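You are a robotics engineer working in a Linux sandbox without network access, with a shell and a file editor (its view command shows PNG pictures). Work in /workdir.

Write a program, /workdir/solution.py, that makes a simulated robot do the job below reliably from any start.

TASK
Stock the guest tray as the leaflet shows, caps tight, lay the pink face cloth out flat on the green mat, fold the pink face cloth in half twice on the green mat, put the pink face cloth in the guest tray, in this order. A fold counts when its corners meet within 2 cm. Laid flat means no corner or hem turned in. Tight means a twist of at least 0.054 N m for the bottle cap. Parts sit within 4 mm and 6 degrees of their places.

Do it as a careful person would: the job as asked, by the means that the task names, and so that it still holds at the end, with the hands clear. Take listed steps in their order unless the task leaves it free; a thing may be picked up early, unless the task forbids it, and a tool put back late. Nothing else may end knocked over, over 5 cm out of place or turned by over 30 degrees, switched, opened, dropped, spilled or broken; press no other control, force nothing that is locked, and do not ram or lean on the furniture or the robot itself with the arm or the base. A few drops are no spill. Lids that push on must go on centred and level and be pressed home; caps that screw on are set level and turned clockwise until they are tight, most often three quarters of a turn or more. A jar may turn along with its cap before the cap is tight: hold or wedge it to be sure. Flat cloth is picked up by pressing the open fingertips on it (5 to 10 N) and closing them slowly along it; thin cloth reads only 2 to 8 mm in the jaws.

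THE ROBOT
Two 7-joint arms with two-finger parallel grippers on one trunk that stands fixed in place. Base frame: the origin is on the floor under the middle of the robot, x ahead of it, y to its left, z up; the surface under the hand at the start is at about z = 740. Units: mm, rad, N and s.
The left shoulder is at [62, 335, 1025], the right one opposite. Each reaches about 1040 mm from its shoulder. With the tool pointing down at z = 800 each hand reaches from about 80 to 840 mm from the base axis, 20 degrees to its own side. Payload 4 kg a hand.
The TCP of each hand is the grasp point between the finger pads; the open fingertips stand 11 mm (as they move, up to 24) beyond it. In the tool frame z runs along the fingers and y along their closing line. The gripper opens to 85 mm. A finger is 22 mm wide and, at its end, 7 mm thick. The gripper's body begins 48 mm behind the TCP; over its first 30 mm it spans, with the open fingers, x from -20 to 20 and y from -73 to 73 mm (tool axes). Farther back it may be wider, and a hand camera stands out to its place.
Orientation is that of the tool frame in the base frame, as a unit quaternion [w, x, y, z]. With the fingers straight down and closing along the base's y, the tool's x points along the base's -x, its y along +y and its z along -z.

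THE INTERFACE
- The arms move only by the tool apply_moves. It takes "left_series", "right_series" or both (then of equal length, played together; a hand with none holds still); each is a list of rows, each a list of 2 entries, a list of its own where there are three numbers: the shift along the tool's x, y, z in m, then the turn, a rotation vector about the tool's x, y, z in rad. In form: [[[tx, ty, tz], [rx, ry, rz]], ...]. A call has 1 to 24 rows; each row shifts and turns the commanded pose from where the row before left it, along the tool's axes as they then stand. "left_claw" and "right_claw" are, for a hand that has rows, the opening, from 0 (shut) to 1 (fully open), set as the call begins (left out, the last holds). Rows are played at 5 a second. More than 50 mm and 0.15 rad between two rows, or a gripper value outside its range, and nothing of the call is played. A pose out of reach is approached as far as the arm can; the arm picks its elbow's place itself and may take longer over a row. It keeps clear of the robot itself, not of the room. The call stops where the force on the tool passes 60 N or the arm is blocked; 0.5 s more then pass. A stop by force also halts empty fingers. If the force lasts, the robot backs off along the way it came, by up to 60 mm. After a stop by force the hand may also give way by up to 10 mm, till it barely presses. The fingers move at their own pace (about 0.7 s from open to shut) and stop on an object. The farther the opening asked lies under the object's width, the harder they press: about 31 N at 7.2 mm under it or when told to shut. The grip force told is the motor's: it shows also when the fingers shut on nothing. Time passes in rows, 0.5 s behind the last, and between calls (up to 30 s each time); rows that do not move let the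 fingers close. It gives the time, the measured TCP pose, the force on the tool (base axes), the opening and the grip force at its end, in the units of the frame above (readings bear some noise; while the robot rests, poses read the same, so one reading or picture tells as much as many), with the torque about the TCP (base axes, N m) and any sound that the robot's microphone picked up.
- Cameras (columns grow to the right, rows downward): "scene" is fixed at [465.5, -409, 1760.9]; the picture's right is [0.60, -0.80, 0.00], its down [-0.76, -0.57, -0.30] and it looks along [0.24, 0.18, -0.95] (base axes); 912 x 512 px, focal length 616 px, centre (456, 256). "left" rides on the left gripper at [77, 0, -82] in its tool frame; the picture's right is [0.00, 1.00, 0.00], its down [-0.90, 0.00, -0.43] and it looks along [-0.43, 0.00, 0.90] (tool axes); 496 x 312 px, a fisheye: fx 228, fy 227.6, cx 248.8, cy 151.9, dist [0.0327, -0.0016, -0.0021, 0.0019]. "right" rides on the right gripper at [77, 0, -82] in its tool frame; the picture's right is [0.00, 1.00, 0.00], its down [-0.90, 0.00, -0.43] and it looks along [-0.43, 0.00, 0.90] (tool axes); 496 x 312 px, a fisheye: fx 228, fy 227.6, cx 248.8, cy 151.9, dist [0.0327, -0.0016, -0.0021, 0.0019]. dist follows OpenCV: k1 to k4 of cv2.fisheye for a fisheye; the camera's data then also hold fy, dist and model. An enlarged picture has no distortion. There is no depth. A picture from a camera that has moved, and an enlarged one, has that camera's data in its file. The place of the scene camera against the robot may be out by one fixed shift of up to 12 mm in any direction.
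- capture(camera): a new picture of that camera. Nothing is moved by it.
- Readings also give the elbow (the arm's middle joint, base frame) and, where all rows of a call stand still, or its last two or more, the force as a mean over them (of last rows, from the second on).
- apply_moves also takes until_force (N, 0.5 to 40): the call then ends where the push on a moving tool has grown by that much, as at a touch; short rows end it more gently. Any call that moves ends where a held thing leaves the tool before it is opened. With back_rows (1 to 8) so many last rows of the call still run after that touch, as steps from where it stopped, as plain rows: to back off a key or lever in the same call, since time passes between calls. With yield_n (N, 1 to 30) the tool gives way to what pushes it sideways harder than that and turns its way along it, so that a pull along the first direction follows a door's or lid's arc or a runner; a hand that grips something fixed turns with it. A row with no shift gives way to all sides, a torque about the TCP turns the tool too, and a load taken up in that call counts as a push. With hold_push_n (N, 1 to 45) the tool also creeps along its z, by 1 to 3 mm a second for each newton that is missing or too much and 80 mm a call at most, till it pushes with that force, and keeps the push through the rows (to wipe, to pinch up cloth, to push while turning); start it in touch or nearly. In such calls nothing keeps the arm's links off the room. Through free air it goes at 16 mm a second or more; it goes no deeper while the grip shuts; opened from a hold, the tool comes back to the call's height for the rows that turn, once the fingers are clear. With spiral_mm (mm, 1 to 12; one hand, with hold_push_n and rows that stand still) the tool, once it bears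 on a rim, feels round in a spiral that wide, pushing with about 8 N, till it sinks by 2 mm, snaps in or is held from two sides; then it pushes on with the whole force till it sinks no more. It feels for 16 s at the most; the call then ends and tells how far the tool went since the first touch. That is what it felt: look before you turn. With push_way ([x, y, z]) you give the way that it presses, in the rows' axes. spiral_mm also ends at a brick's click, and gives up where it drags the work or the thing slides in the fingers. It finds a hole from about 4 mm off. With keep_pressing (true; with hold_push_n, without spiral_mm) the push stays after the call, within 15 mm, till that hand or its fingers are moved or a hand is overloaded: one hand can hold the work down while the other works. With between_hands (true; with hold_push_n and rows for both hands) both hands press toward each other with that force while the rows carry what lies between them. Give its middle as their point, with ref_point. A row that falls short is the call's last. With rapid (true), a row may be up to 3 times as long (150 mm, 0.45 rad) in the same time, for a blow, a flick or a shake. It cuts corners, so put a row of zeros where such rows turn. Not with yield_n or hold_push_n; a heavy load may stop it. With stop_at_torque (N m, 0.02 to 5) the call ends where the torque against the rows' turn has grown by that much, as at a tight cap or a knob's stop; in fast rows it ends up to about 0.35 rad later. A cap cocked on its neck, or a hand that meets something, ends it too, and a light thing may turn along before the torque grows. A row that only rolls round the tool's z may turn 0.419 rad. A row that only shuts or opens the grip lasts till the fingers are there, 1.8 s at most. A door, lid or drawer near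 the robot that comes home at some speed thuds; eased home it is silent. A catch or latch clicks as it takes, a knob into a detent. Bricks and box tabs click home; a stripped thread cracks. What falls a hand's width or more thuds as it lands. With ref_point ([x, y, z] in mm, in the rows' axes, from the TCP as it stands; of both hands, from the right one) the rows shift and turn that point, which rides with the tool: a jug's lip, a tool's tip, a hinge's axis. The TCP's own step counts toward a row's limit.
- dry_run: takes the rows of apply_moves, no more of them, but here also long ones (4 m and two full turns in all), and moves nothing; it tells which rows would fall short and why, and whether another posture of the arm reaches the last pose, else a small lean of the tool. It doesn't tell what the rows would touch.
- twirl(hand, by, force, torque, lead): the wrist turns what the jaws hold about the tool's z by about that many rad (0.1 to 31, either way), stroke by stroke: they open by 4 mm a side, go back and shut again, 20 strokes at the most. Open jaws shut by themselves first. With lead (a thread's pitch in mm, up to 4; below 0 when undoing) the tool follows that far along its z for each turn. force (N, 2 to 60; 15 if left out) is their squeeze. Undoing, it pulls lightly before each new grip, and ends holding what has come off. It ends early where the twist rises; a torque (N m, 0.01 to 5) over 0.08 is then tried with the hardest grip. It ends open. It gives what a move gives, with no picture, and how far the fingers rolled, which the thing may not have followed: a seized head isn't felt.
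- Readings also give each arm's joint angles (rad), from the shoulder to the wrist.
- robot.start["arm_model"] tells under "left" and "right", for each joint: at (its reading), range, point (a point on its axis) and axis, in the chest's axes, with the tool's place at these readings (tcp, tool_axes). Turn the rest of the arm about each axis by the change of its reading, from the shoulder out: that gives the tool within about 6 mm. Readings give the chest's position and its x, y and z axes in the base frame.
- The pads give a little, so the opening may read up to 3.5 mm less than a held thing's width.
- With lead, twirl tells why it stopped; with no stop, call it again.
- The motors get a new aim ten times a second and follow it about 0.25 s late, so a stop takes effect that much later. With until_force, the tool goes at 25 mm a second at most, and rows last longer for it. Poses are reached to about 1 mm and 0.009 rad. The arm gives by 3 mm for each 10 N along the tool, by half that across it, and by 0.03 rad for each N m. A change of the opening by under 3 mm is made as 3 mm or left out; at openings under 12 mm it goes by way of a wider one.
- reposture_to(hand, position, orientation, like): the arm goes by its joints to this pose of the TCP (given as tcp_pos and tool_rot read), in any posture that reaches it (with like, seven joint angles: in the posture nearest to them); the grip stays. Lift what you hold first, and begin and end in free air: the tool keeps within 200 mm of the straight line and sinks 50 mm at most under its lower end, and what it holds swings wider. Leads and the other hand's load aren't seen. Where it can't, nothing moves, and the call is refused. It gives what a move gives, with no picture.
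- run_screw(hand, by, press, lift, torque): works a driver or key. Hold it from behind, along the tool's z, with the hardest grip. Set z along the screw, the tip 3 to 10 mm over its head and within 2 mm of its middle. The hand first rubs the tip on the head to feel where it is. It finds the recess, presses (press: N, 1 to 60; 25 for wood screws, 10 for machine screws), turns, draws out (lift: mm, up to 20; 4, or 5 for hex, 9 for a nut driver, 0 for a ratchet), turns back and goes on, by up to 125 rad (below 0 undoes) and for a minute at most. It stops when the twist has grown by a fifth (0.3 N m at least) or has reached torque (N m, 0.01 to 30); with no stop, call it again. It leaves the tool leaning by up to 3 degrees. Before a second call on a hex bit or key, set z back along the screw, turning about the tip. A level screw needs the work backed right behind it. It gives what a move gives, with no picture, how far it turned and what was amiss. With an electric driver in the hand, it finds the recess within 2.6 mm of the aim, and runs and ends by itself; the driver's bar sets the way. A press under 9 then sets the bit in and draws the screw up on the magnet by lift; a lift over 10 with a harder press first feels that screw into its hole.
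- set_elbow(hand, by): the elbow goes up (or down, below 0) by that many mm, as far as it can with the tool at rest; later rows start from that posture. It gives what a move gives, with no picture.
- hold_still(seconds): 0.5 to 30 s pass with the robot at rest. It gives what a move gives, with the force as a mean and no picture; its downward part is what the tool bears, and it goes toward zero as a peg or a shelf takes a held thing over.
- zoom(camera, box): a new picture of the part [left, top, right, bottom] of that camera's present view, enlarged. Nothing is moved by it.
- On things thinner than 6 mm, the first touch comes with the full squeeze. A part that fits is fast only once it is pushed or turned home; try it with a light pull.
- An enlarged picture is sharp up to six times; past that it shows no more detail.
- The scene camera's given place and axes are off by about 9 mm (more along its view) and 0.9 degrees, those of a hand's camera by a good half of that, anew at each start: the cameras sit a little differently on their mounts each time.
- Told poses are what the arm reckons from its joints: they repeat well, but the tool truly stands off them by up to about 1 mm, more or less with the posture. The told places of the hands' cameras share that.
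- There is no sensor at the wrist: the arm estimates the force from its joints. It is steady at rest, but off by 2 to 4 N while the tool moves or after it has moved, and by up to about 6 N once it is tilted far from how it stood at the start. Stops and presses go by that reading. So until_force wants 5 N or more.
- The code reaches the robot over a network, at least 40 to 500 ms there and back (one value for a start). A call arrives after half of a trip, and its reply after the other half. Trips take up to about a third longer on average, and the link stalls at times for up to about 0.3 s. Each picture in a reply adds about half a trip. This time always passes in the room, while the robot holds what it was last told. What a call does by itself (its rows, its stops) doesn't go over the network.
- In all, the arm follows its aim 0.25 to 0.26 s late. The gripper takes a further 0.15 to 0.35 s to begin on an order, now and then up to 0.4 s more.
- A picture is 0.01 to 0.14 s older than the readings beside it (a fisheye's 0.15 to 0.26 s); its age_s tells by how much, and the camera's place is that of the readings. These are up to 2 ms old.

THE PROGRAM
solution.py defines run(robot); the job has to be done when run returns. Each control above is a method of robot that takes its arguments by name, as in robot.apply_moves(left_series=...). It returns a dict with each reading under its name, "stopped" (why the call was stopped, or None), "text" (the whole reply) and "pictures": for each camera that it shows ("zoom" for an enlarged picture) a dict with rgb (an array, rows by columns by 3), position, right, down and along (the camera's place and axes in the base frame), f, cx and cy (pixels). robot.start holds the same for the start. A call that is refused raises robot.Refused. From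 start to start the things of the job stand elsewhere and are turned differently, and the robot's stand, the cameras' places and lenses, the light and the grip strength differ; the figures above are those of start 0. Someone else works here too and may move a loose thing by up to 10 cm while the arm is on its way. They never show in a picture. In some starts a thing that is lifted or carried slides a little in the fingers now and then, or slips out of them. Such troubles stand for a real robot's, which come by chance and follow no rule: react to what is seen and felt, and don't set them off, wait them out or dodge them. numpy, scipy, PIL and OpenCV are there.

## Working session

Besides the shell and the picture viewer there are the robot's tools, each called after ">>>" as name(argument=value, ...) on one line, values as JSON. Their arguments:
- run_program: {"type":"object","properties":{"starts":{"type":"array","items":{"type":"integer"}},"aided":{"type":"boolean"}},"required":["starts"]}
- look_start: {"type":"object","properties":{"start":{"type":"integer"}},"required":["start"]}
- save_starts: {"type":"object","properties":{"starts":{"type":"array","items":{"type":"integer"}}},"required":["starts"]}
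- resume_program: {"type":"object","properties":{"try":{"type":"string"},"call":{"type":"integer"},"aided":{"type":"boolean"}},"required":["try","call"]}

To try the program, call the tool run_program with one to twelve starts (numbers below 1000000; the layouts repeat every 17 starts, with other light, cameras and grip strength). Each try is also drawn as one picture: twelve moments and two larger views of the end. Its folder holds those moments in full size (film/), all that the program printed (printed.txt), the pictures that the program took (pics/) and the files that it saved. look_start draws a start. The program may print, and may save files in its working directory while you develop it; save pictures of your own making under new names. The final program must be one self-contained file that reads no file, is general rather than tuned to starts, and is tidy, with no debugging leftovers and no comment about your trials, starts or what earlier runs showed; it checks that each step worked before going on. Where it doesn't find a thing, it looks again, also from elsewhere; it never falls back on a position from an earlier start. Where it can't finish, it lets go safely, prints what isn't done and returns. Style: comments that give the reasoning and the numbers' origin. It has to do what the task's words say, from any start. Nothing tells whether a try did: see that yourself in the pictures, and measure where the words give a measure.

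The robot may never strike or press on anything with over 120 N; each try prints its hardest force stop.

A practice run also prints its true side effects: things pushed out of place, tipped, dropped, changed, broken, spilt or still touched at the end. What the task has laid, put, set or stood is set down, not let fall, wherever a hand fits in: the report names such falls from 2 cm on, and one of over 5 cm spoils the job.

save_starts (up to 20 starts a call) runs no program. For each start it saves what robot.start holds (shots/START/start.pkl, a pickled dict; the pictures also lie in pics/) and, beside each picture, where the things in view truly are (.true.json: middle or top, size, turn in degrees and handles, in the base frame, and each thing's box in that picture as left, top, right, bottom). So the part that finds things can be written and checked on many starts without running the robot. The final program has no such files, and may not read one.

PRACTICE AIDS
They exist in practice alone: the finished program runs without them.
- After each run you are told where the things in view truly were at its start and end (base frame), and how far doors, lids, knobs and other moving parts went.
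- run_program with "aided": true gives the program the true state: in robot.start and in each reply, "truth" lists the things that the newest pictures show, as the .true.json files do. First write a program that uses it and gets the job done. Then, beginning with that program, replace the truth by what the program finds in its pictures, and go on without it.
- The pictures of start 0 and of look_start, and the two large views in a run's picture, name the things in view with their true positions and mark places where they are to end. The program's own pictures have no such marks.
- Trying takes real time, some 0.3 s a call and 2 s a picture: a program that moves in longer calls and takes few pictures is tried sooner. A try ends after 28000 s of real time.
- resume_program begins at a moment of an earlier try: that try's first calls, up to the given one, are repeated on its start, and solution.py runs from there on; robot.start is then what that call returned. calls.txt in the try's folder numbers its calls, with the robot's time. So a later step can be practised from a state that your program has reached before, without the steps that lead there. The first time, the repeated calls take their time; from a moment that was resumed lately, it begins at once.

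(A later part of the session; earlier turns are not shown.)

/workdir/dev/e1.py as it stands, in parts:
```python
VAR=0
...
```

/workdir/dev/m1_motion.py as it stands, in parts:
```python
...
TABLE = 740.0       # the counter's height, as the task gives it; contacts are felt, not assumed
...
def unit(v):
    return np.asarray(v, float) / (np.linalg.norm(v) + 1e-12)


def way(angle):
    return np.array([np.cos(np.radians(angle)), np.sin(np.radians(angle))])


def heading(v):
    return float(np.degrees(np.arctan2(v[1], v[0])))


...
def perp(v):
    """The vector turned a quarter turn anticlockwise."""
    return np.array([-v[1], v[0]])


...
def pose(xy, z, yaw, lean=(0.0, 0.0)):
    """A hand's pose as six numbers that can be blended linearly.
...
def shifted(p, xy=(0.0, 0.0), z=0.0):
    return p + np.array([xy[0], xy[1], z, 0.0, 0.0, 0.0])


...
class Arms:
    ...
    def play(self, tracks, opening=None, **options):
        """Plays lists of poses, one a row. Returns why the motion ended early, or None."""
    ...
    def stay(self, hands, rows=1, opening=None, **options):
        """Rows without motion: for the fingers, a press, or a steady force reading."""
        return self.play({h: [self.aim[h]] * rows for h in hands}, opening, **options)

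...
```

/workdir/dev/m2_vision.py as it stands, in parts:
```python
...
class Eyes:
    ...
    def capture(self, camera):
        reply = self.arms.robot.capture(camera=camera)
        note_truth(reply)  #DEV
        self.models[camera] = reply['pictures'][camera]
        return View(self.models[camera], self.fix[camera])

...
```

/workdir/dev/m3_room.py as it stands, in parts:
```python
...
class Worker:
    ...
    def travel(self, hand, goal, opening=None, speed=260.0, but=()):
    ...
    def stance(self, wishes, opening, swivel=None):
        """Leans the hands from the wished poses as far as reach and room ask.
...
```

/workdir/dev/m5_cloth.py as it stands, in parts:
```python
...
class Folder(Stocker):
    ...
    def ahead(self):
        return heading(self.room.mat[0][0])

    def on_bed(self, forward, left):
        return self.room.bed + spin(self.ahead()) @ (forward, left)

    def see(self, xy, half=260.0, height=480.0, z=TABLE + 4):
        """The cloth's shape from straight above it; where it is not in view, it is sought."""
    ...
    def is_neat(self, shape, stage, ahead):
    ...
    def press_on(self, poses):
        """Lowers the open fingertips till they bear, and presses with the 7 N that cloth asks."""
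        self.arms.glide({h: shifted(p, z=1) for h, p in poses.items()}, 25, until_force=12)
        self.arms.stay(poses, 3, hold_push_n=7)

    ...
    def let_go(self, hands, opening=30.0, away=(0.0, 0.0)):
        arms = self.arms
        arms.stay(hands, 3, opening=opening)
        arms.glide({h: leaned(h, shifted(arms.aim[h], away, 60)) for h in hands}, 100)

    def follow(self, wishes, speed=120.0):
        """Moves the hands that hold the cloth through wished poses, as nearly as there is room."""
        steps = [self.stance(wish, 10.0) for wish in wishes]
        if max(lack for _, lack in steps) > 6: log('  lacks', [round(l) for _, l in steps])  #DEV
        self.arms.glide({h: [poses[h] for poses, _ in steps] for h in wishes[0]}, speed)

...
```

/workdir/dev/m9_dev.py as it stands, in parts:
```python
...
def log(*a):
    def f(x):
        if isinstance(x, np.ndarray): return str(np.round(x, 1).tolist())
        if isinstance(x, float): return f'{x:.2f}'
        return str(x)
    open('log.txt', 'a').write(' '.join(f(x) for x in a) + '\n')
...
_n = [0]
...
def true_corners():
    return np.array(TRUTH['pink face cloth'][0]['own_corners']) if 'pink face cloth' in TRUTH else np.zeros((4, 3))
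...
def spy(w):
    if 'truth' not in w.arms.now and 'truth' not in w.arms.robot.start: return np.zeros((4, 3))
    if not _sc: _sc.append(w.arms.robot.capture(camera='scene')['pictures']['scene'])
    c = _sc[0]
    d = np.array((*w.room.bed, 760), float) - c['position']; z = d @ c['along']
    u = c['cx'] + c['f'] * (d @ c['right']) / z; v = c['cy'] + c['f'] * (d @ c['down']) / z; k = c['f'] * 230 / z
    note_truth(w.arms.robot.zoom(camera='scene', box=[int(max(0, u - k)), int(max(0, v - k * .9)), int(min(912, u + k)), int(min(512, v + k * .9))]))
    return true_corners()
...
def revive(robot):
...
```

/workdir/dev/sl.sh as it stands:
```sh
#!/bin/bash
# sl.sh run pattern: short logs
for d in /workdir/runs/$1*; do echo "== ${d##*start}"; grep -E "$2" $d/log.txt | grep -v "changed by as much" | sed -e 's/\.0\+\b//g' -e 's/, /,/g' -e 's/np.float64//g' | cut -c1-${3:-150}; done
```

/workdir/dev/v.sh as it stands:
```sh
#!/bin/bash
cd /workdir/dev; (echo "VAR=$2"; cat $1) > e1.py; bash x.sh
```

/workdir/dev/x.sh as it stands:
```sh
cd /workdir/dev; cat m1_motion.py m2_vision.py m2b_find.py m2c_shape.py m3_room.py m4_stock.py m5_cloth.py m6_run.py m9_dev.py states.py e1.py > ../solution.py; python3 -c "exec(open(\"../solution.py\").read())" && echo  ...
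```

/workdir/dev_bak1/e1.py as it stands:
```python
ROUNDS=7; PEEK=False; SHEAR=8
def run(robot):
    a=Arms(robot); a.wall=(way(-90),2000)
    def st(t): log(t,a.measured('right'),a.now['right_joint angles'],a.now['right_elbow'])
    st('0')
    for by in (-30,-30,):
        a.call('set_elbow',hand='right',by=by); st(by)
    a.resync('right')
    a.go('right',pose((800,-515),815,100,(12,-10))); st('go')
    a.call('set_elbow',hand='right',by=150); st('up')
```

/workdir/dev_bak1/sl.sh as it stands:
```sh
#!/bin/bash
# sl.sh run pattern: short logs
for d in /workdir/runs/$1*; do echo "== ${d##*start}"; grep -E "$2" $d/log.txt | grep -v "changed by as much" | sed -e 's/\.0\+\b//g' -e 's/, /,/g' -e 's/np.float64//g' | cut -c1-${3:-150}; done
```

View /tmp/a.png

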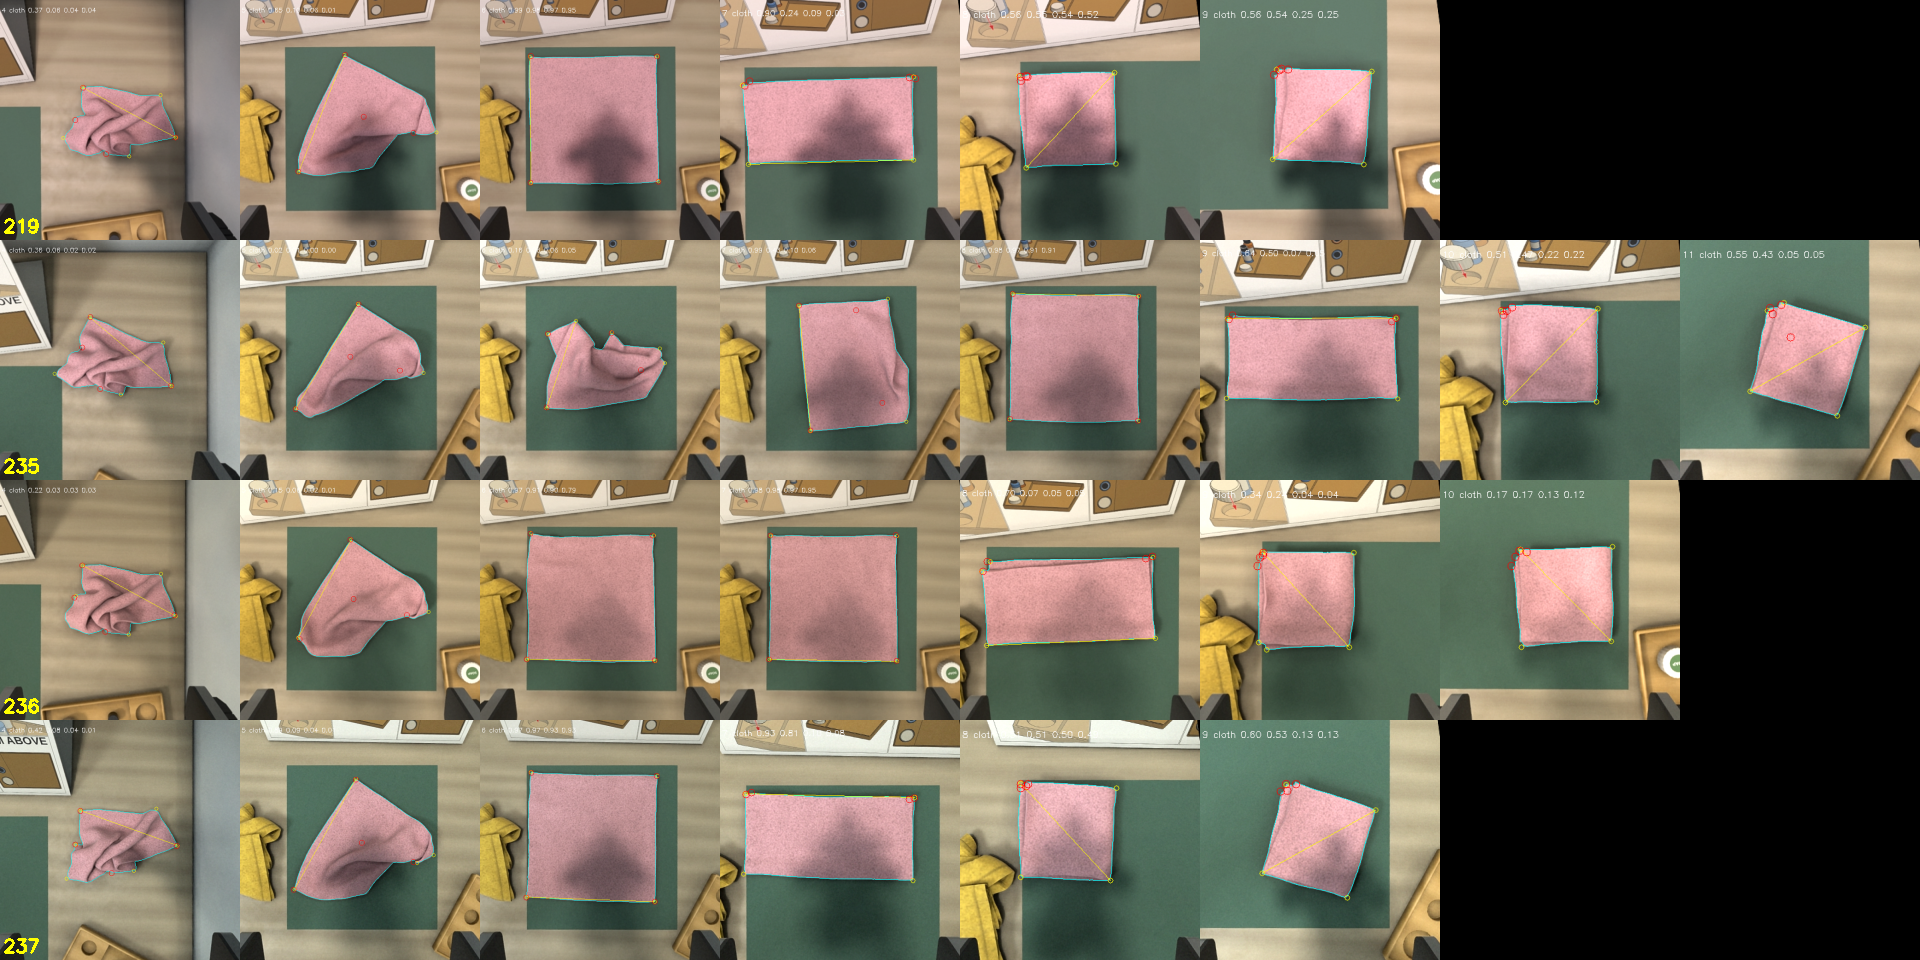

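```bash
cd /workdir; bash dev/sl.sh 041 '^C |tips|^edge|^stow|X ' 170 | grep -v "spread [0-9][0-9][0-9]\.[0-9]*$" ; grep -A3 "tips" runs/041_start219/log.txt | head; tail -32 runs/041_start219/trace.txt | cut -c1-170
```

```text
== 219
edge 1 0
X F1 L [-8,8] R [2,10] moved [-4,2] [1,-1]
edge 2 0
 tips [743.4,-90.9,769,5.4,13,-24.7] 7.90
C 202.90 [795,-61,744] [[-7,8,6],[-1,8,14],[-1,-2,24]] spread 11.66
X F2 [[8,-7],[8,-1],[-2,-1]] z [4,10,18,28] spread 12
edge 4 0
stow [43,423,3,0] 270
C 236.30 [677,-216,743] [[-9,11,5],[-2,3,13],[-1,-10,21]] spread 22.47
X ST [[11,-9],[3,-2],[-10,-1]] z [3,8,16,24] spread 22
== 235
edge 1 0
X F1 L [-7,6] R [-6,7] moved [2,0] [2,0]
edge 2 0
 tips [749.4,5.7,768.5,-0.5,21.5,-18.1] 7.90
C 269.50 [802,38,743] [[-6,5,5],[0,7,9],[5,-8,22]] spread 17.03
X F2 [[5,-6],[7,0],[-8,5]] z [3,8,12,25] spread 17
edge 4 0.03
stow [43,208,3,0] 270
C 299.70 [632,-158,743] [[35,27,4],[44,31,5],[49,14,23]] spread 53.82
X ST [[27,35],[31,44],[14,49]] z [3,7,8,26] spread 54
== 236
edge 1 0
X F1 L [-16,7] R [-4,11] moved [-6,4] [2,0]
edge 2 0
 tips [742.2,-87.1,767.6,4.3,13.4,-24.3] 5.20
C 257.90 [795,-56,744] [[-16,8,6],[-3,4,10],[4,-1,20]] spread 21.93
X F2 [[8,-16],[4,-3],[-1,4]] z [4,10,14,24] spread 22
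edge 4 0
stow [43,788,3,0] 270
C 289 [651,-200,745] [[21,-23,1],[14,-6,6],[23,-12,15]] spread 31.14
X ST [[23,-21],[17,-7],[11,2]] z [6,5,11,20] spread 31
== 237
edge 1 0
X F1 L [-3,9] R [-2,8] moved [3,-1] [1,-1]
edge 2 0
 tips [753.1,11.1,769.9,-0.4,22.2,-17.1] 7.30
C 198.80 [807,40,743] [[-3,8,5],[3,8,11],[3,-3,24]] spread 12.53
X F2 [[8,-3],[8,3],[-3,3]] z [3,8,14,27] spread 13
edge 4 0.04
stow [43,209,3,0] 270
C 231 [671,-123,743] [[-1,10,3],[10,2,7],[10,-13,21]] spread 25.50
X ST [[10,-1],[2,10],[-13,10]] z [3,6,10,24] spread 25
 tips [743.4, -90.9, 769.0, 5.4, 13.0, -24.7] 7.90
C 202.90 [795.0, -61.0, 744.0] [[-7.0, 8.0, 6.0], [-1.0, 8.0, 14.0], [-1.0, -2.0, 24.0]] spread 11.66
 beyond -0.33
 neat? 2 [0.9, 7.6, -0.4, -1.4] 5.71
[328/177.5] apply r [680.6, -214.3, 1018.4, 0.6, 14.2, 0.3] F [0.6, -0.5, 0.2] Tz 0.04 w 85.1 0.1 E [289, -264, 1371]  
[331/180.2] apply r [746.7, -317.4, 788.8, 0.6, 11.9, 11.3] F [1.0, -0.9, -0.8] Tz 0.05 w 42.2 0.1 E [405, -362, 1263]  
[332/181.1] apply r [747.0, -317.5, 789.4, 0.6, 12.0, 11.2] F [1.0, -1.2, -0.9] Tz 0.06 w 42.2 0.0 E [405, -361, 1263]  
[337/184.2] apply r [747.7, -317.5, 745.2, 0.6, 12.0, 11.2] F [1.7, -1.6, 2.0] Tz 0.07 w 42.9 0.1 E [419, -364, 1241] {'until_force': 12} 
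[341/185.4] apply r [747.6, -317.3, 745.0, 0.6, 11.9, 11.0] F [-1.3, -2.2, 6.9] Tz 0.02 w 42.9 0.5 E [419, -363, 1241] {'hold_push_n': 7} 
[343/186.5] apply r [748.3, -315.3, 745.5, 0.5, 12.1, 11.1] F [0.4, -3.9, 5.1] Tz 0.0 w 33.7 1.1 E [419, -363, 1242] {'hold_push_n': 7} 
[349/188.0] apply r [748.5, -310.7, 745.4, 0.7, 12.0, 11.3] F [1.0, -3.6, 5.4] Tz 0.13 w 24.4 1.2 E [420, -361, 1241] {'hold_push_n': 7} 
[354/189.6] apply r [748.3, -305.3, 744.9, 0.5, 12.1, 11.2] F [2.1, -2.9, 4.1] Tz 0.14 w 18.2 0.5 E [419, -357, 1242] {'hold_push_n': 7} 
[363/191.7] apply r [749.4, -302.1, 745.2, 0.9, 12.3, 11.6] F [1.5, -2.0, 6.4] Tz 0.08 w 9.6 19.2 E [420, -358, 1242] {'hold_push_n': 7} 
[380/195.4] apply r [743.4, -90.9, 769.0, 5.4, 13.0, -24.7] F [1.3, 1.3, -0.3] Tz 0.02 w 7.9 16.4 E [395, -93, 1118]  
[386/197.2] apply r [743.6, -90.9, 768.8, 5.3, 12.9, -24.8] F [1.3, 0.8, -0.2] Tz 0.06 w 34.0 0.0 E [395, -93, 1118]  
[390/199.1] apply r [743.0, -70.3, 829.3, 5.4, 16.5, -23.4] F [0.5, 1.1, -1.0] Tz -0.03 w 34.0 0.0 E [376, -87, 1160]  
[391/200.0] apply l [332.1, 291.1, 969.2, -8.8, -0.0, -0.1] F [2.9, -1.2, 1.6] Tz -0.03 w 30.4 0.0 E [56, 336, 1446]  
[394/202.0] apply r [679.8, -142.9, 979.2, 0.7, 14.1, 0.1] F [2.6, -0.2, -2.1] Tz 0.05 w 85.1 0.1 E [298, -219, 1354]  
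[396/202.9] apply r [680.1, -142.6, 978.8, 0.7, 14.0, 0.1] F [1.9, -0.3, -1.8] Tz 0.04 w 85.1 0.0 E [298, -218, 1353]  
[399/205.4] apply r [754.5, -72.3, 791.8, 5.4, 13.6, -17.7] F [0.7, 0.3, -1.8] Tz 0.07 w 50.5 0.0 E [396, -107, 1144]  
[400/206.2] apply r [754.6, -72.6, 791.9, 5.4, 13.8, -17.6] F [0.9, 0.3, -1.7] Tz 0.05 w 50.5 0.0 E [396, -107, 1145]  
[406/209.3] apply r [754.3, -72.4, 748.7, 5.4, 13.8, -17.6] F [2.1, -1.1, 1.9] Tz -0.01 w 50.5 0.5 E [399, -102, 1128] {'until_force': 12} 
[411/210.6] apply r [754.7, -70.6, 747.0, 5.6, 13.6, -17.1] F [-0.5, 1.3, 6.9] Tz 0.08 w 51.5 1.7 E [400, -103, 1127] {'hold_push_n': 7} 
[416/212.1] apply r [755.3, -73.0, 748.4, 5.3, 13.5, -16.9] F [0.2, 3.8, 6.3] Tz 0.0 w 42.9 2.1 E [401, -105, 1128] {'hold_push_n': 7} 
[420/213.2] apply r [756.2, -78.1, 748.3, 5.3, 14.1, -17.2] F [1.1, 4.9, 5.2] Tz -0.06 w 33.3 1.3 E [398, -105, 1134] {'hold_push_n': 7} 
[427/214.9] apply r [756.8, -84.9, 747.6, 5.1, 13.8, -17.8] F [0.3, 2.9, 5.4] Tz -0.03 w 25.7 0.9 E [399, -106, 1134] {'hold_push_n': 7} 
[435/216.8] apply r [757.7, -88.9, 748.3, 5.4, 13.9, -17.8] F [1.6, 2.4, 5.3] Tz -0.04 w 21.1 1.5 E [399, -108, 1136] {'hold_push_n': 7} 
[444/219.2] apply r [758.6, -91.5, 749.0, 5.0, 13.6, -18.0] F [0.3, -0.7, 8.1] Tz -0.11 w 14.5 19.0 E [401, -109, 1134] {'hold_push_n': 7} 
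[466/224.1] apply r [629.9, -364.0, 922.0, 0.3, 10.0, 0.4] F [2.1, -0.2, -0.4] Tz 0.1 w 13.5 16.8 E [288, -324, 1378]  
[471/225.3] apply r [630.1, -363.9, 921.9, 0.3, 9.9, 0.3] F [2.2, -0.5, -0.6] Tz 0.08 w 13.5 17.4 E [288, -323, 1378]  
[487/228.8] apply r [632.1, -236.8, 758.5, -0.1, 9.9, -0.0] F [0.6, -2.5, 1.1] Tz -0.02 w 13.5 17.1 E [355, -242, 1312]  
[493/230.7] apply r [632.0, -237.0, 758.6, -0.1, 9.9, -0.0] F [0.3, -1.7, 1.0] Tz -0.07 w 49.5 0.1 E [355, -242, 1312]  
[496/232.5] apply r [632.4, -231.5, 818.7, -0.1, 10.0, -0.0] F [0.9, -1.5, -2.0] Tz -0.04 w 49.5 0.0 E [326, -243, 1339]  
[497/233.4] apply l [332.2, 291.3, 969.2, -8.8, -0.0, -0.1] F [2.0, -0.3, 1.2] Tz 0.0 w 30.4 0.1 E [56, 336, 1446]  
[499/235.4] apply r [551.2, -273.8, 977.7, 0.5, 13.8, 0.3] F [2.5, 0.5, -1.1] Tz 0.03 w 85.1 0.1 E [183, -291, 1425]  
[500/236.3] apply r [551.5, -274.0, 977.9, 0.5, 13.8, 0.2] F [2.1, 0.7, -0.8] Tz 0.01 w 85.1 0.1 E [184, -291, 1425]  
```

```bash
cd /workdir; cat dev/e_stow.py; cat dev/zm.sh dev/xl.sh dev/cm.sh; bash dev/sl.sh 040 '^C |tips|X ' 170 | grep -v "spread [0-9][0-9][0-9]\.[0-9]*$"
```

```text
def stow_x(self, shape, side, at, W, gap, thick, path, scoop=False):
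    arms, tray, box = self.arms, self.room.tray, shape.box(self.ahead())
    a, b = (box[3], box[2]) if side == 'open' else (box[0], box[1])
    edge, inward = a + at * (b - a), perp(unit(b - a)) * (-1 if side == 'open' else 1)
    c0 = spy(self); order = np.argsort(c0[:, 2]); sgn = 1 if side == 'open' else -1
    def st(tag, out, c=None):
        c = (spy(self) if c is None else c)[order]
        F = np.column_stack([sgn * out, -perp(sgn * out)])   # toward the open side, toward the hems
        d = np.linalg.norm(c[:, None, :2] - c[:, :2], axis=2)
        log('X', tag, np.round((c[1:, :2] - c[0, :2]) @ F).astype(int).tolist(), 'z', (c[:, 2] - 740).astype(int).tolist(), 'spread', round(d.max()), 'w', arms.width('right'), 'tip', np.round((c[0, :2] - arms.aim['right'][:2]) @ F).astype(int).tolist())
    st('before', -inward, c0)
    wish = self.edge_wish(edge, inward, heading(b - a), W, gap, thick, 10)
    poses, lack = self.stance({'right': wish}, W, swivel=5.0)
    middle = tray.at(INSIDE)
    options = []
    for lead in tray.yaw + np.arange(0, 360, 90):
        yaw = poses['right'][3] + wrap(lead - heading(-inward))
        off = (at - 0.5) * dist(a, b) * way(yaw)
        wishes = [{'right': pose(middle + off + forward * way(lead), FLOOR + z, yaw, 10 * way(yaw) + lean * way(lead))} for forward, z, lean in path]
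        ends = self.stance(wishes[-1], 50.0); ends = ends[0], ends[1] + max(self.stance(x, 10.0)[1] for x in wishes[:3])
        over = 40 * (abs(wrap(lead - tray.yaw)) < 10)
        options.append((ends[1] * 10 + dist(ends[0]['right'][4:], wishes[-1]['right'][4:]) + abs(yaw) / 30 + over, lead, wishes))
    _, lead, wishes = min(options, key=lambda option: option[0])
    log('X stow', lack, poses['right'][3:], [round(o[0]) for o in options], lead - tray.yaw)
    if scoop:
        self.travel('right', shifted(poses['right'], z=45), W)
        arms.go('right', shifted(poses['right'], z=1), 25, until_force=12)
        arms.stay(['right'], 3, hold_push_n=7)
        for o in np.arange(W - 8, 14, -8):
            arms.play({'right': [shifted(arms.aim['right'], 4 * inward)] * 2}, o, hold_push_n=7)
        arms.stay(['right'], 2, opening=0, hold_push_n=7)
    elif not self.pinch(poses, W, 3.6): return
    first = arms.aim['right'].copy()
    lifts = [{'right': pose(first[:2] + forward * inward, TABLE + z, first[3], first[4:])} for forward, z in ((10, 45), (70, 155), (70, 195))]
    self.follow(lifts + wishes[:1])
    arms.stay(['right'], 3); pass
    self.follow(wishes[1:], 100)
    self.let_go(['right'], 50.0, 5 * way(lead))
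    shape = self.see(self.room.tray.at(INSIDE), 180.0, 360.0, FLOOR + 12)
    st('free', way(lead), true_corners()); self.is_stowed(shape)
def run(robot):
    w, shape = revive(robot)
    log('X var', VAR)
    stow_x(w, shape, *VAR)
#!/bin/bash
# zm.sh : montage of the zooms of the last run
cd /workdir; python3 - "$@" <<'Q'
import sys,glob,cv2,numpy as np
d=sorted(glob.glob('runs/*'))[-1]
fs=sorted(glob.glob(d+'/pics/*zoom.png'))[int(sys.argv[1]):]
ims=[cv2.resize(cv2.imread(f),(440,380)) for f in fs][:6]
ims+=[ims[0]*0]*(-len(ims)%3)
cv2.imwrite('/tmp/a.png',np.vstack([np.hstack(ims[i:i+3]) for i in range(0,len(ims),3)]))
Q
#!/bin/bash
cd /workdir; for d in $(ls -d runs/* | tail -${1:-1}); do echo $d; grep -E "^X|stowed|neat|lacks" $d/log.txt | cut -c1-170; done; date +%T
#!/bin/bash
# cm.sh run pattern ncols width: one row of drawn plans per start
cd /workdir; python3 - "$@" <<'P'
import sys,glob,cv2,numpy as np
run,pat,n,w=sys.argv[1],sys.argv[2],int(sys.argv[3]),int(sys.argv[4])
per=int(sys.argv[5]) if len(sys.argv)>5 else 1
rows=[]
for d in sorted(glob.glob(f'runs/{run}*'),key=lambda d:int(d.split('start')[1])):
    import re
    fs=[f for f in sorted(glob.glob(d+'/v*.png')) if re.search(pat,f.split('/')[-1])]
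    fs=fs[:n] if len(sys.argv)<7 else fs[-n:]
    ims=[cv2.resize(cv2.imread(f),(w,w),interpolation=cv2.INTER_AREA) for f in fs]
    ims+=[np.zeros((w,w,3),np.uint8) for _ in range(n-len(ims))]
    cv2.putText(ims[0],d.split('start')[1],(3,w-8),0,.6,(0,255,255),2)
    rows.append(np.hstack(ims))
rows+=[rows[0]*0]*(-len(rows)%per)
cv2.imwrite('/tmp/a.png',np.vstack([np.hstack(rows[i:i+per]) for i in range(0,len(rows),per)]))
P
== 231
X F1 L [-2,6] R [1,7] moved [-2,3] [-7,-1]
 tips [728.5,-0.8,766.9,2.6,18.6,-20.2] 8.40
C 205.10 [781,34,744] [[-1,7,5],[-3,5,15],[-3,-5,23]] spread 12.17
X F2 [[7,-1],[5,-3],[-5,-3]] z [4,9,19,27] spread 12
C 238.90 [661,-117,743] [[-5,12,5],[-1,2,15],[-1,-11,21]] spread 23.35
X ST [[12,-5],[2,-1],[-11,-1]] z [3,8,18,24] spread 23
== 232
X F1 L [-4,7] R [1,10] moved [-8,2] [-7,-2]
 tips [760.1,-109.3,765.6,2,13.6,-24.5] 7.60
C 379.20 [809,-73,743] [[-4,7,8],[-3,3,17],[0,-2,22]] spread 9.85
X F2 [[7,-4],[3,-3],[-2,0]] z [3,11,20,25] spread 10
== 233
X F1 L [-8,11] R [4,9] moved [-3,1] [-11,-2]
 tips [705.8,-2.4,768,1.4,15.2,-21.9] 6.30
C 209.70 [763,27,744] [[-7,10,5],[-3,3,11],[-7,-3,21]] spread 13
X F2 [[10,-7],[3,-3],[-3,-7]] z [4,9,15,25] spread 13
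C 244.80 [635,-129,743] [[-8,15,5],[1,0,11],[-4,-8,21]] spread 23.35
X ST [[15,-8],[0,1],[-8,-4]] z [3,8,14,24] spread 23
== 234
C 67.70 [718,-425,743] [[16,-150,0],[155,37,1],[83,56,2]] spread 233
C 176.10 [738,-250,743] [[6,277,1],[1,286,8],[6,8,10]] spread 286
X F1 L [-5,9] R [6,8] moved [-5,2] [-12,-4]
 tips [691.7,-8.5,767.8,4.2,13.5,-23.8] 6.80
C 201.30 [745,27,745] [[-5,9,4],[-5,8,10],[-6,-4,20]] spread 13.04
X F2 [[9,-5],[8,-5],[-4,-6]] z [5,9,15,25] spread 13
C 234.40 [625,-113,744] [[-7,14,3],[-4,5,11],[-7,-8,19]] spread 22
X ST [[14,-7],[5,-4],[-8,-7]] z [4,7,15,23] spread 22
```

```bash
cd /workdir; cat dev/st.py; for s in 219 235 236 237; do ls runs/041_start$s/mark*; done; head -3 runs/041_start219/calls.txt; for p in "219 202.9" "235 269.5" "236 257.9" "237 198.8"; do set -- $p; grep -n "$2" runs/041_start$1/calls.txt | cut -c1-120; done; for s in 231 233 234 232; do ls runs/040_start$s/mark_stage2*; done
```

```text
# st.py file... : embeds marks in dev/states.py and prints the calls to resume at
import sys,pickle,base64,os
sts=[pickle.load(open(f,'rb')) for f in sys.argv[1:]]
open('/workdir/dev/states.py','w').write('STATES=%r\n'%base64.b64encode(pickle.dumps(sts)))
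for f,s in zip(sys.argv[1:],sts):
    c=[l.split() for l in open(os.path.dirname(f)+'/calls.txt')]
    k=[x for x in c if abs(float(x[1])-s['clock'])<0.06 and x[3] not in('zoom','capture')]
    print(f,k)
runs/041_start219/mark_stage0_137.pkl
runs/041_start219/mark_stage1_178.pkl
runs/041_start219/mark_stage2_203.pkl
runs/041_start235/mark_stage0_208.pkl
runs/041_start235/mark_stage1_246.pkl
runs/041_start235/mark_stage2_270.pkl
runs/041_start236/mark_stage0_188.pkl
runs/041_start236/mark_stage1_228.pkl
runs/041_start236/mark_stage2_258.pkl
runs/041_start237/mark_stage0_133.pkl
runs/041_start237/mark_stage1_173.pkl
runs/041_start237/mark_stage2_199.pkl
1 1.3 s apply_moves
2 1.5 s capture
3 7.1 s apply_moves
102:102 202.9 s apply_moves
135:135 269.5 s apply_moves
136:136 269.5 s zoom
122:122 257.9 s apply_moves
101:101 198.8 s apply_moves
runs/040_start231/mark_stage2_205.pkl
runs/040_start233/mark_stage2_210.pkl
runs/040_start234/mark_stage2_201.pkl
runs/040_start232/mark_stage2_379.pkl
```

```bash
cd /workdir; python3 dev/st.py runs/041_start{219,235,236,237}/mark_stage2* runs/040_start{231,233,234}/mark_stage2*
cat > dev/e_stow.py <<'E'
def snap(w, tag):
    v = w.eyes.capture('right'); _n[0] += 1
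    im = cv2.resize(v.rgb[100:312, 110:390], None, fx=2, fy=2, interpolation=cv2.INTER_CUBIC)
    cv2.putText(im, tag, (3, 20), 0, .6, (255, 255, 255), 1); cv2.imwrite(f'v{_n[0]:03d}_snap.png', im[..., ::-1])
def st(w, tag, lead, c=None):
    c = (spy(w) if c is None else c)[ORDER]; F = np.column_stack([way(lead), way(lead - 90)])
    d = np.linalg.norm(c[:, None, :2] - c[:, :2], axis=2)
    log('X', tag, np.round((c[1:, :2] - c[0, :2]) @ F).astype(int).tolist(), 'z', (c[:, 2] - 740).astype(int).tolist(), 'spread', round(d.max()), 'w', w.arms.width('right'), 'tip', np.round((c[0, :2] - w.arms.aim['right'][:2]) @ F).astype(int).tolist())
def corner(w, shape, W):
    arms, box = w.arms, shape.box(w.ahead())
    out = unit(unit(box[2] - box[3]) + unit(box[2] - box[1]))
    spot = box[2] - (W / 2 - 5) * out
    poses, lack = w.stance({'right': pose(spot, TABLE, heading(out), 8 * out)}, W, swivel=4.0)
    log('X corner', lack, poses['right'][3:])
    w.travel('right', shifted(poses['right'], z=45), W)
    w.press_on(poses); snap(w, 'press')
    for width in np.linspace(W, 20, 4)[1:]:
        arms.stay(['right'], 2, opening=width, hold_push_n=7)
    snap(w, '20')
    arms.stay(['right'], 2, opening=0, hold_push_n=7); snap(w, 'shut'); st(w, 'shut', 90)
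    first = arms.aim['right'].copy()
    goal = w.on_bed(-60, -60)
    go = lambda xy, z: {'right': pose(xy, TABLE + z, first[3], first[4:])}
    w.follow([go(first[:2] - f * out, z) for f, z in ((10, 45), (80, 180), (80, 230))] + [go(goal - 110 * out, 225)])
    arms.stay(['right'], 3); snap(w, 'hang')
    w.follow([go(goal + f * out, z) for f, z in ((-110, 180), (-50, 100), (25, 35), (55, 19))], 100); snap(w, 'laid'); st(w, 'laid', 90)
    w.let_go(['right'], 50.0, 5 * out)
    shape = w.see(goal, 180.0, 360.0, TABLE + 12); st(w, 'free', 90, true_corners()); w.is_neat(shape, 2, w.ahead())
def side(w, shape, W, at, thick=16.0, gap=4, press=7):
    arms, box = w.arms, shape.box(w.ahead())
    along = unit(box[2] - box[3]); inward = -perp(along)
    spot = (box[2] + box[3]) / 2 + at * along
    tilt = np.degrees(np.arcsin(thick / W))
    poses, lack = w.stance({'right': pose(spot + inward * (W / 2 - gap), TABLE + thick / 2, heading(along), 12 * along + tilt * inward)}, W, swivel=6.0)
    log('X side', lack, poses['right'][3:])
    w.travel('right', shifted(poses['right'], z=45), W)
    w.press_on(poses); snap(w, 'press')
    for i, width in enumerate(np.arange(W - 8, 13, -8)):
        arms.play({'right': [shifted(arms.aim['right'], 4 * inward)] * 2}, width, hold_push_n=press)
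        if i == 2: snap(w, 'mid')
    arms.stay(['right'], 2, opening=0, hold_push_n=press); snap(w, 'shut'); st(w, 'shut', 90)
    first = arms.aim['right'].copy()
    goal = w.on_bed(-60, -60); out = -inward
    go = lambda xy, z, k=1: {'right': pose(xy, TABLE + z, first[3], first[4:] - (1 - k) * (first[4:] @ out) * out)}
    w.follow([go(first[:2] - f * out, z) for f, z in ((10, 45), (70, 155), (70, 195))] + [go(goal - 90 * out, 190, 0)])
    arms.stay(['right'], 3); snap(w, 'hang')
    w.follow([go(goal + f * out, z, 0) for f, z in ((-90, 145), (-48, 80), (8, 30), (37, 19))], 100); snap(w, 'laid'); st(w, 'laid', 90)
    w.let_go(['right'], 50.0, 5 * out)
    shape = w.see(goal, 180.0, 360.0, TABLE + 12); st(w, 'free', 90, true_corners()); w.is_neat(shape, 2, w.ahead())
def run(robot):
    global ORDER
    w, shape = revive(robot)
    c0 = spy(w); ORDER = np.argsort(c0[:, 2]); log('X var', VAR); st(w, 'before', 90, c0)
    w.room.rim_gaps = lambda p, o: np.ones(1)
    globals()[VAR[0]](w, shape, *VAR[1:])
E
bash dev/v.sh e_stow.py "('corner',80)"
```

```text
runs/041_start219/mark_stage2_203.pkl [['102', '202.9', 's', 'apply_moves']]
runs/041_start235/mark_stage2_270.pkl [['135', '269.5', 's', 'apply_moves']]
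runs/041_start236/mark_stage2_258.pkl [['122', '257.9', 's', 'apply_moves']]
runs/041_start237/mark_stage2_199.pkl [['101', '198.8', 's', 'apply_moves']]
runs/040_start231/mark_stage2_205.pkl [['102', '205.1', 's', 'apply_moves']]
runs/040_start233/mark_stage2_210.pkl [['104', '209.7', 's', 'apply_moves']]
runs/040_start234/mark_stage2_201.pkl [['103', '201.3', 's', 'apply_moves']]
built
```

>>> resume_program(try="041_start219", call=102, aided=true)

```text
start 219: the program ran to its end; ended at 241 s after 26 calls; force stops 0; side effects: none; picture: runs/042_start219/film.png
truly, at the start (base frame, mm): guest tray middle [482.0, -468.0, 750.0], turned 99.0 degrees; little shampoo bottle middle [424.0, -392.0, 780.0], turned 99.0 degrees; little lotion bottle middle [439.0, -490.0, 780.0], turned 99.0 degrees; round soap middle [511.0, -385.0, 757.0], turned 99.0 degrees; bottle cap middle [478.0, -440.0, 753.0], turned 99.0 degrees; bottle cap middle [535.0, -480.0, 753.0], turned 99.0 degrees; pink face cloth middle [772.0, -533.0, 761.0], its own corners [[790.0, -456.0, 749.0], [716.0, -523.0, 743.0], [752.0, -673.0, 743.0], [860.0, -473.0, 745.0]], 34% lying open; green mat top [640.0, -215.0, 740.0], turned -90.0 degrees; guest tray inside top [477.0, -435.0, 745.0], turned 99.0 degrees; yellow t-shirt middle [624.0, 55.0, 763.0], its own corners (two of the hem, then the upper outer ends) [[535.0, 35.0, 742.0], [605.0, -24.0, 755.0], [679.0, -33.0, 751.0], [589.0, 156.0, 741.0]], the middle of its top edge [731.0, 22.0, 754.0], 24% lying open
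truly, at the end (base frame, mm): guest tray middle [483.0, -527.0, 750.0], turned 98.0 degrees; little shampoo bottle middle [425.0, -451.0, 780.0], turned 98.0 degrees; little lotion bottle middle [439.0, -549.0, 780.0], turned 98.0 degrees; round soap middle [512.0, -444.0, 757.0], turned 98.0 degrees; bottle cap middle [479.0, -499.0, 753.0], turned 98.0 degrees; bottle cap middle [535.0, -540.0, 753.0], turned 98.0 degrees; pink face cloth middle [587.0, -293.0, 753.0], its own corners [[646.0, -224.0, 748.0], [652.0, -221.0, 758.0], [654.0, -233.0, 766.0], [644.0, -224.0, 743.0]], 26% lying open; green mat top [640.0, -215.0, 740.0], turned -90.0 degrees; guest tray inside top [478.0, -494.0, 745.0], turned 98.0 degrees; folded blue t-shirt middle [611.0, 294.0, 770.0], turned -89.0 degrees; folded blue t-shirt middle [607.0, 287.0, 750.0], turned -91.0 degrees; yellow t-shirt middle [624.0, 55.0, 763.0], its own corners (two of the hem, then the upper outer ends) [[535.0, 35.0, 742.0], [605.0, -24.0, 755.0], [679.0, -33.0, 751.0], [589.0, 156.0, 741.0]], the middle of its top edge [731.0, 22.0, 754.0], 24% lying open; guest tray leaflet middle [945.0, -148.0, 873.0], turned -83.0 degrees
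```

>>> resume_program(try="041_start237", call=101, aided=true)

```text
start 237: the program ran to its end; ended at 234 s after 26 calls; force stops 0; side effects: none; picture: runs/043_start237/film.png
truly, at the start (base frame, mm): guest tray middle [482.0, -415.0, 750.0], turned -126.0 degrees; little shampoo bottle middle [470.0, -509.0, 780.0], turned -126.0 degrees; little lotion bottle middle [528.0, -430.0, 780.0], turned -126.0 degrees; round soap middle [403.0, -454.0, 757.0], turned -126.0 degrees; bottle cap middle [465.0, -438.0, 753.0], turned -126.0 degrees; bottle cap middle [454.0, -369.0, 753.0], turned -126.0 degrees; pink face cloth middle [748.0, -421.0, 762.0], its own corners [[758.0, -341.0, 744.0], [696.0, -420.0, 743.0], [755.0, -561.0, 743.0], [831.0, -352.0, 744.0]], 33% lying open; green mat top [640.0, -115.0, 740.0], turned -90.0 degrees; guest tray inside top [462.0, -442.0, 745.0], turned -126.0 degrees; yellow t-shirt middle [624.0, 154.0, 763.0], its own corners (two of the hem, then the upper outer ends) [[535.0, 135.0, 742.0], [605.0, 76.0, 755.0], [679.0, 67.0, 751.0], [589.0, 256.0, 741.0]], the middle of its top edge [731.0, 122.0, 754.0], 24% lying open
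truly, at the end (base frame, mm): guest tray middle [442.0, -425.0, 750.0], turned -118.0 degrees; little shampoo bottle middle [443.0, -520.0, 780.0], turned -118.0 degrees; little lotion bottle middle [490.0, -432.0, 780.0], turned -118.0 degrees; round soap middle [369.0, -474.0, 757.0], turned -118.0 degrees; bottle cap middle [428.0, -449.0, 753.0], turned -118.0 degrees; bottle cap middle [407.0, -383.0, 753.0], turned -118.0 degrees; pink face cloth middle [579.0, -190.0, 752.0], its own corners [[637.0, -117.0, 748.0], [650.0, -121.0, 754.0], [649.0, -133.0, 765.0], [646.0, -127.0, 744.0]], 26% lying open; green mat top [640.0, -115.0, 740.0], turned -90.0 degrees; guest tray inside top [426.0, -454.0, 745.0], turned -118.0 degrees; folded blue t-shirt middle [611.0, 394.0, 770.0], turned -89.0 degrees; folded blue t-shirt middle [607.0, 387.0, 750.0], turned -91.0 degrees; yellow t-shirt middle [624.0, 154.0, 763.0], its own corners (two of the hem, then the upper outer ends) [[535.0, 135.0, 742.0], [605.0, 76.0, 755.0], [679.0, 67.0, 751.0], [589.0, 256.0, 741.0]], the middle of its top edge [731.0, 122.0, 754.0], 24% lying open
```

```bash
cd /workdir; bash dev/xl.sh 2; cat > dev/sn.sh <<'E'
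#!/bin/bash
# sn.sh N : snaps + plans of the last N runs
cd /workdir; python3 - "$@" <<'P'
import sys,glob,cv2,numpy as np
rows=[]
for d in sorted(glob.glob('runs/*'))[-int(sys.argv[1]):]:
    ims=[cv2.resize(cv2.imread(f),(300,260),interpolation=cv2.INTER_AREA) for f in sorted(glob.glob(d+'/v*.png'))][:6]
    ims+=[np.zeros((260,300,3),np.uint8)]*(6-len(ims)); rows.append(np.hstack(ims))
cv2.imwrite('/tmp/a.png',np.vstack(rows))
P
E
bash dev/sn.sh 2
```

```text
runs/042_start219
X var ('corner', 80)
X before [[8, -7], [8, -1], [-2, -1]] z [4, 10, 18, 28] spread 12 w 85.10 tip [82, 115]
X corner 0.00 [48.7, 6.8, 7.7]
X shut [[2, 1], [2, 4], [-2, -4]] z [3, 9, 18, 21] spread 9 w 8.90 tip [7, 6]
X laid [[3, 1], [3, 4], [-2, -4]] z [21, 27, 36, 38] spread 9 w 8.90 tip [4, 6]
X free [[0, 2], [3, 8], [-9, 10]] z [3, 8, 18, 26] spread 13 w 85.10 tip [50, 93]
 neat? 2 [2.2, -3.0, -2.9, 0.2] 6.33
runs/043_start237
X var ('corner', 80)
X before [[8, -3], [8, 3], [-3, 3]] z [3, 8, 14, 27] spread 13 w 85.10 tip [81, 130]
X corner 0.02 [43.7, 14.4, 13.8]
X shut [[4, -1], [6, 0], [-5, -8]] z [3, 18, 23, 41] spread 14 w 6.90 tip [2, 6]
X laid [[4, 0], [6, 1], [-6, -7]] z [18, 33, 38, 56] spread 14 w 6.90 tip [3, 6]
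X free [[10, -9], [6, 4], [-6, 3]] z [4, 8, 14, 25] spread 20 w 85.10 tip [45, 98]
 neat? 2 [0.7, 2.2, -3.5, -0.6] 6.67
10:27:51
```

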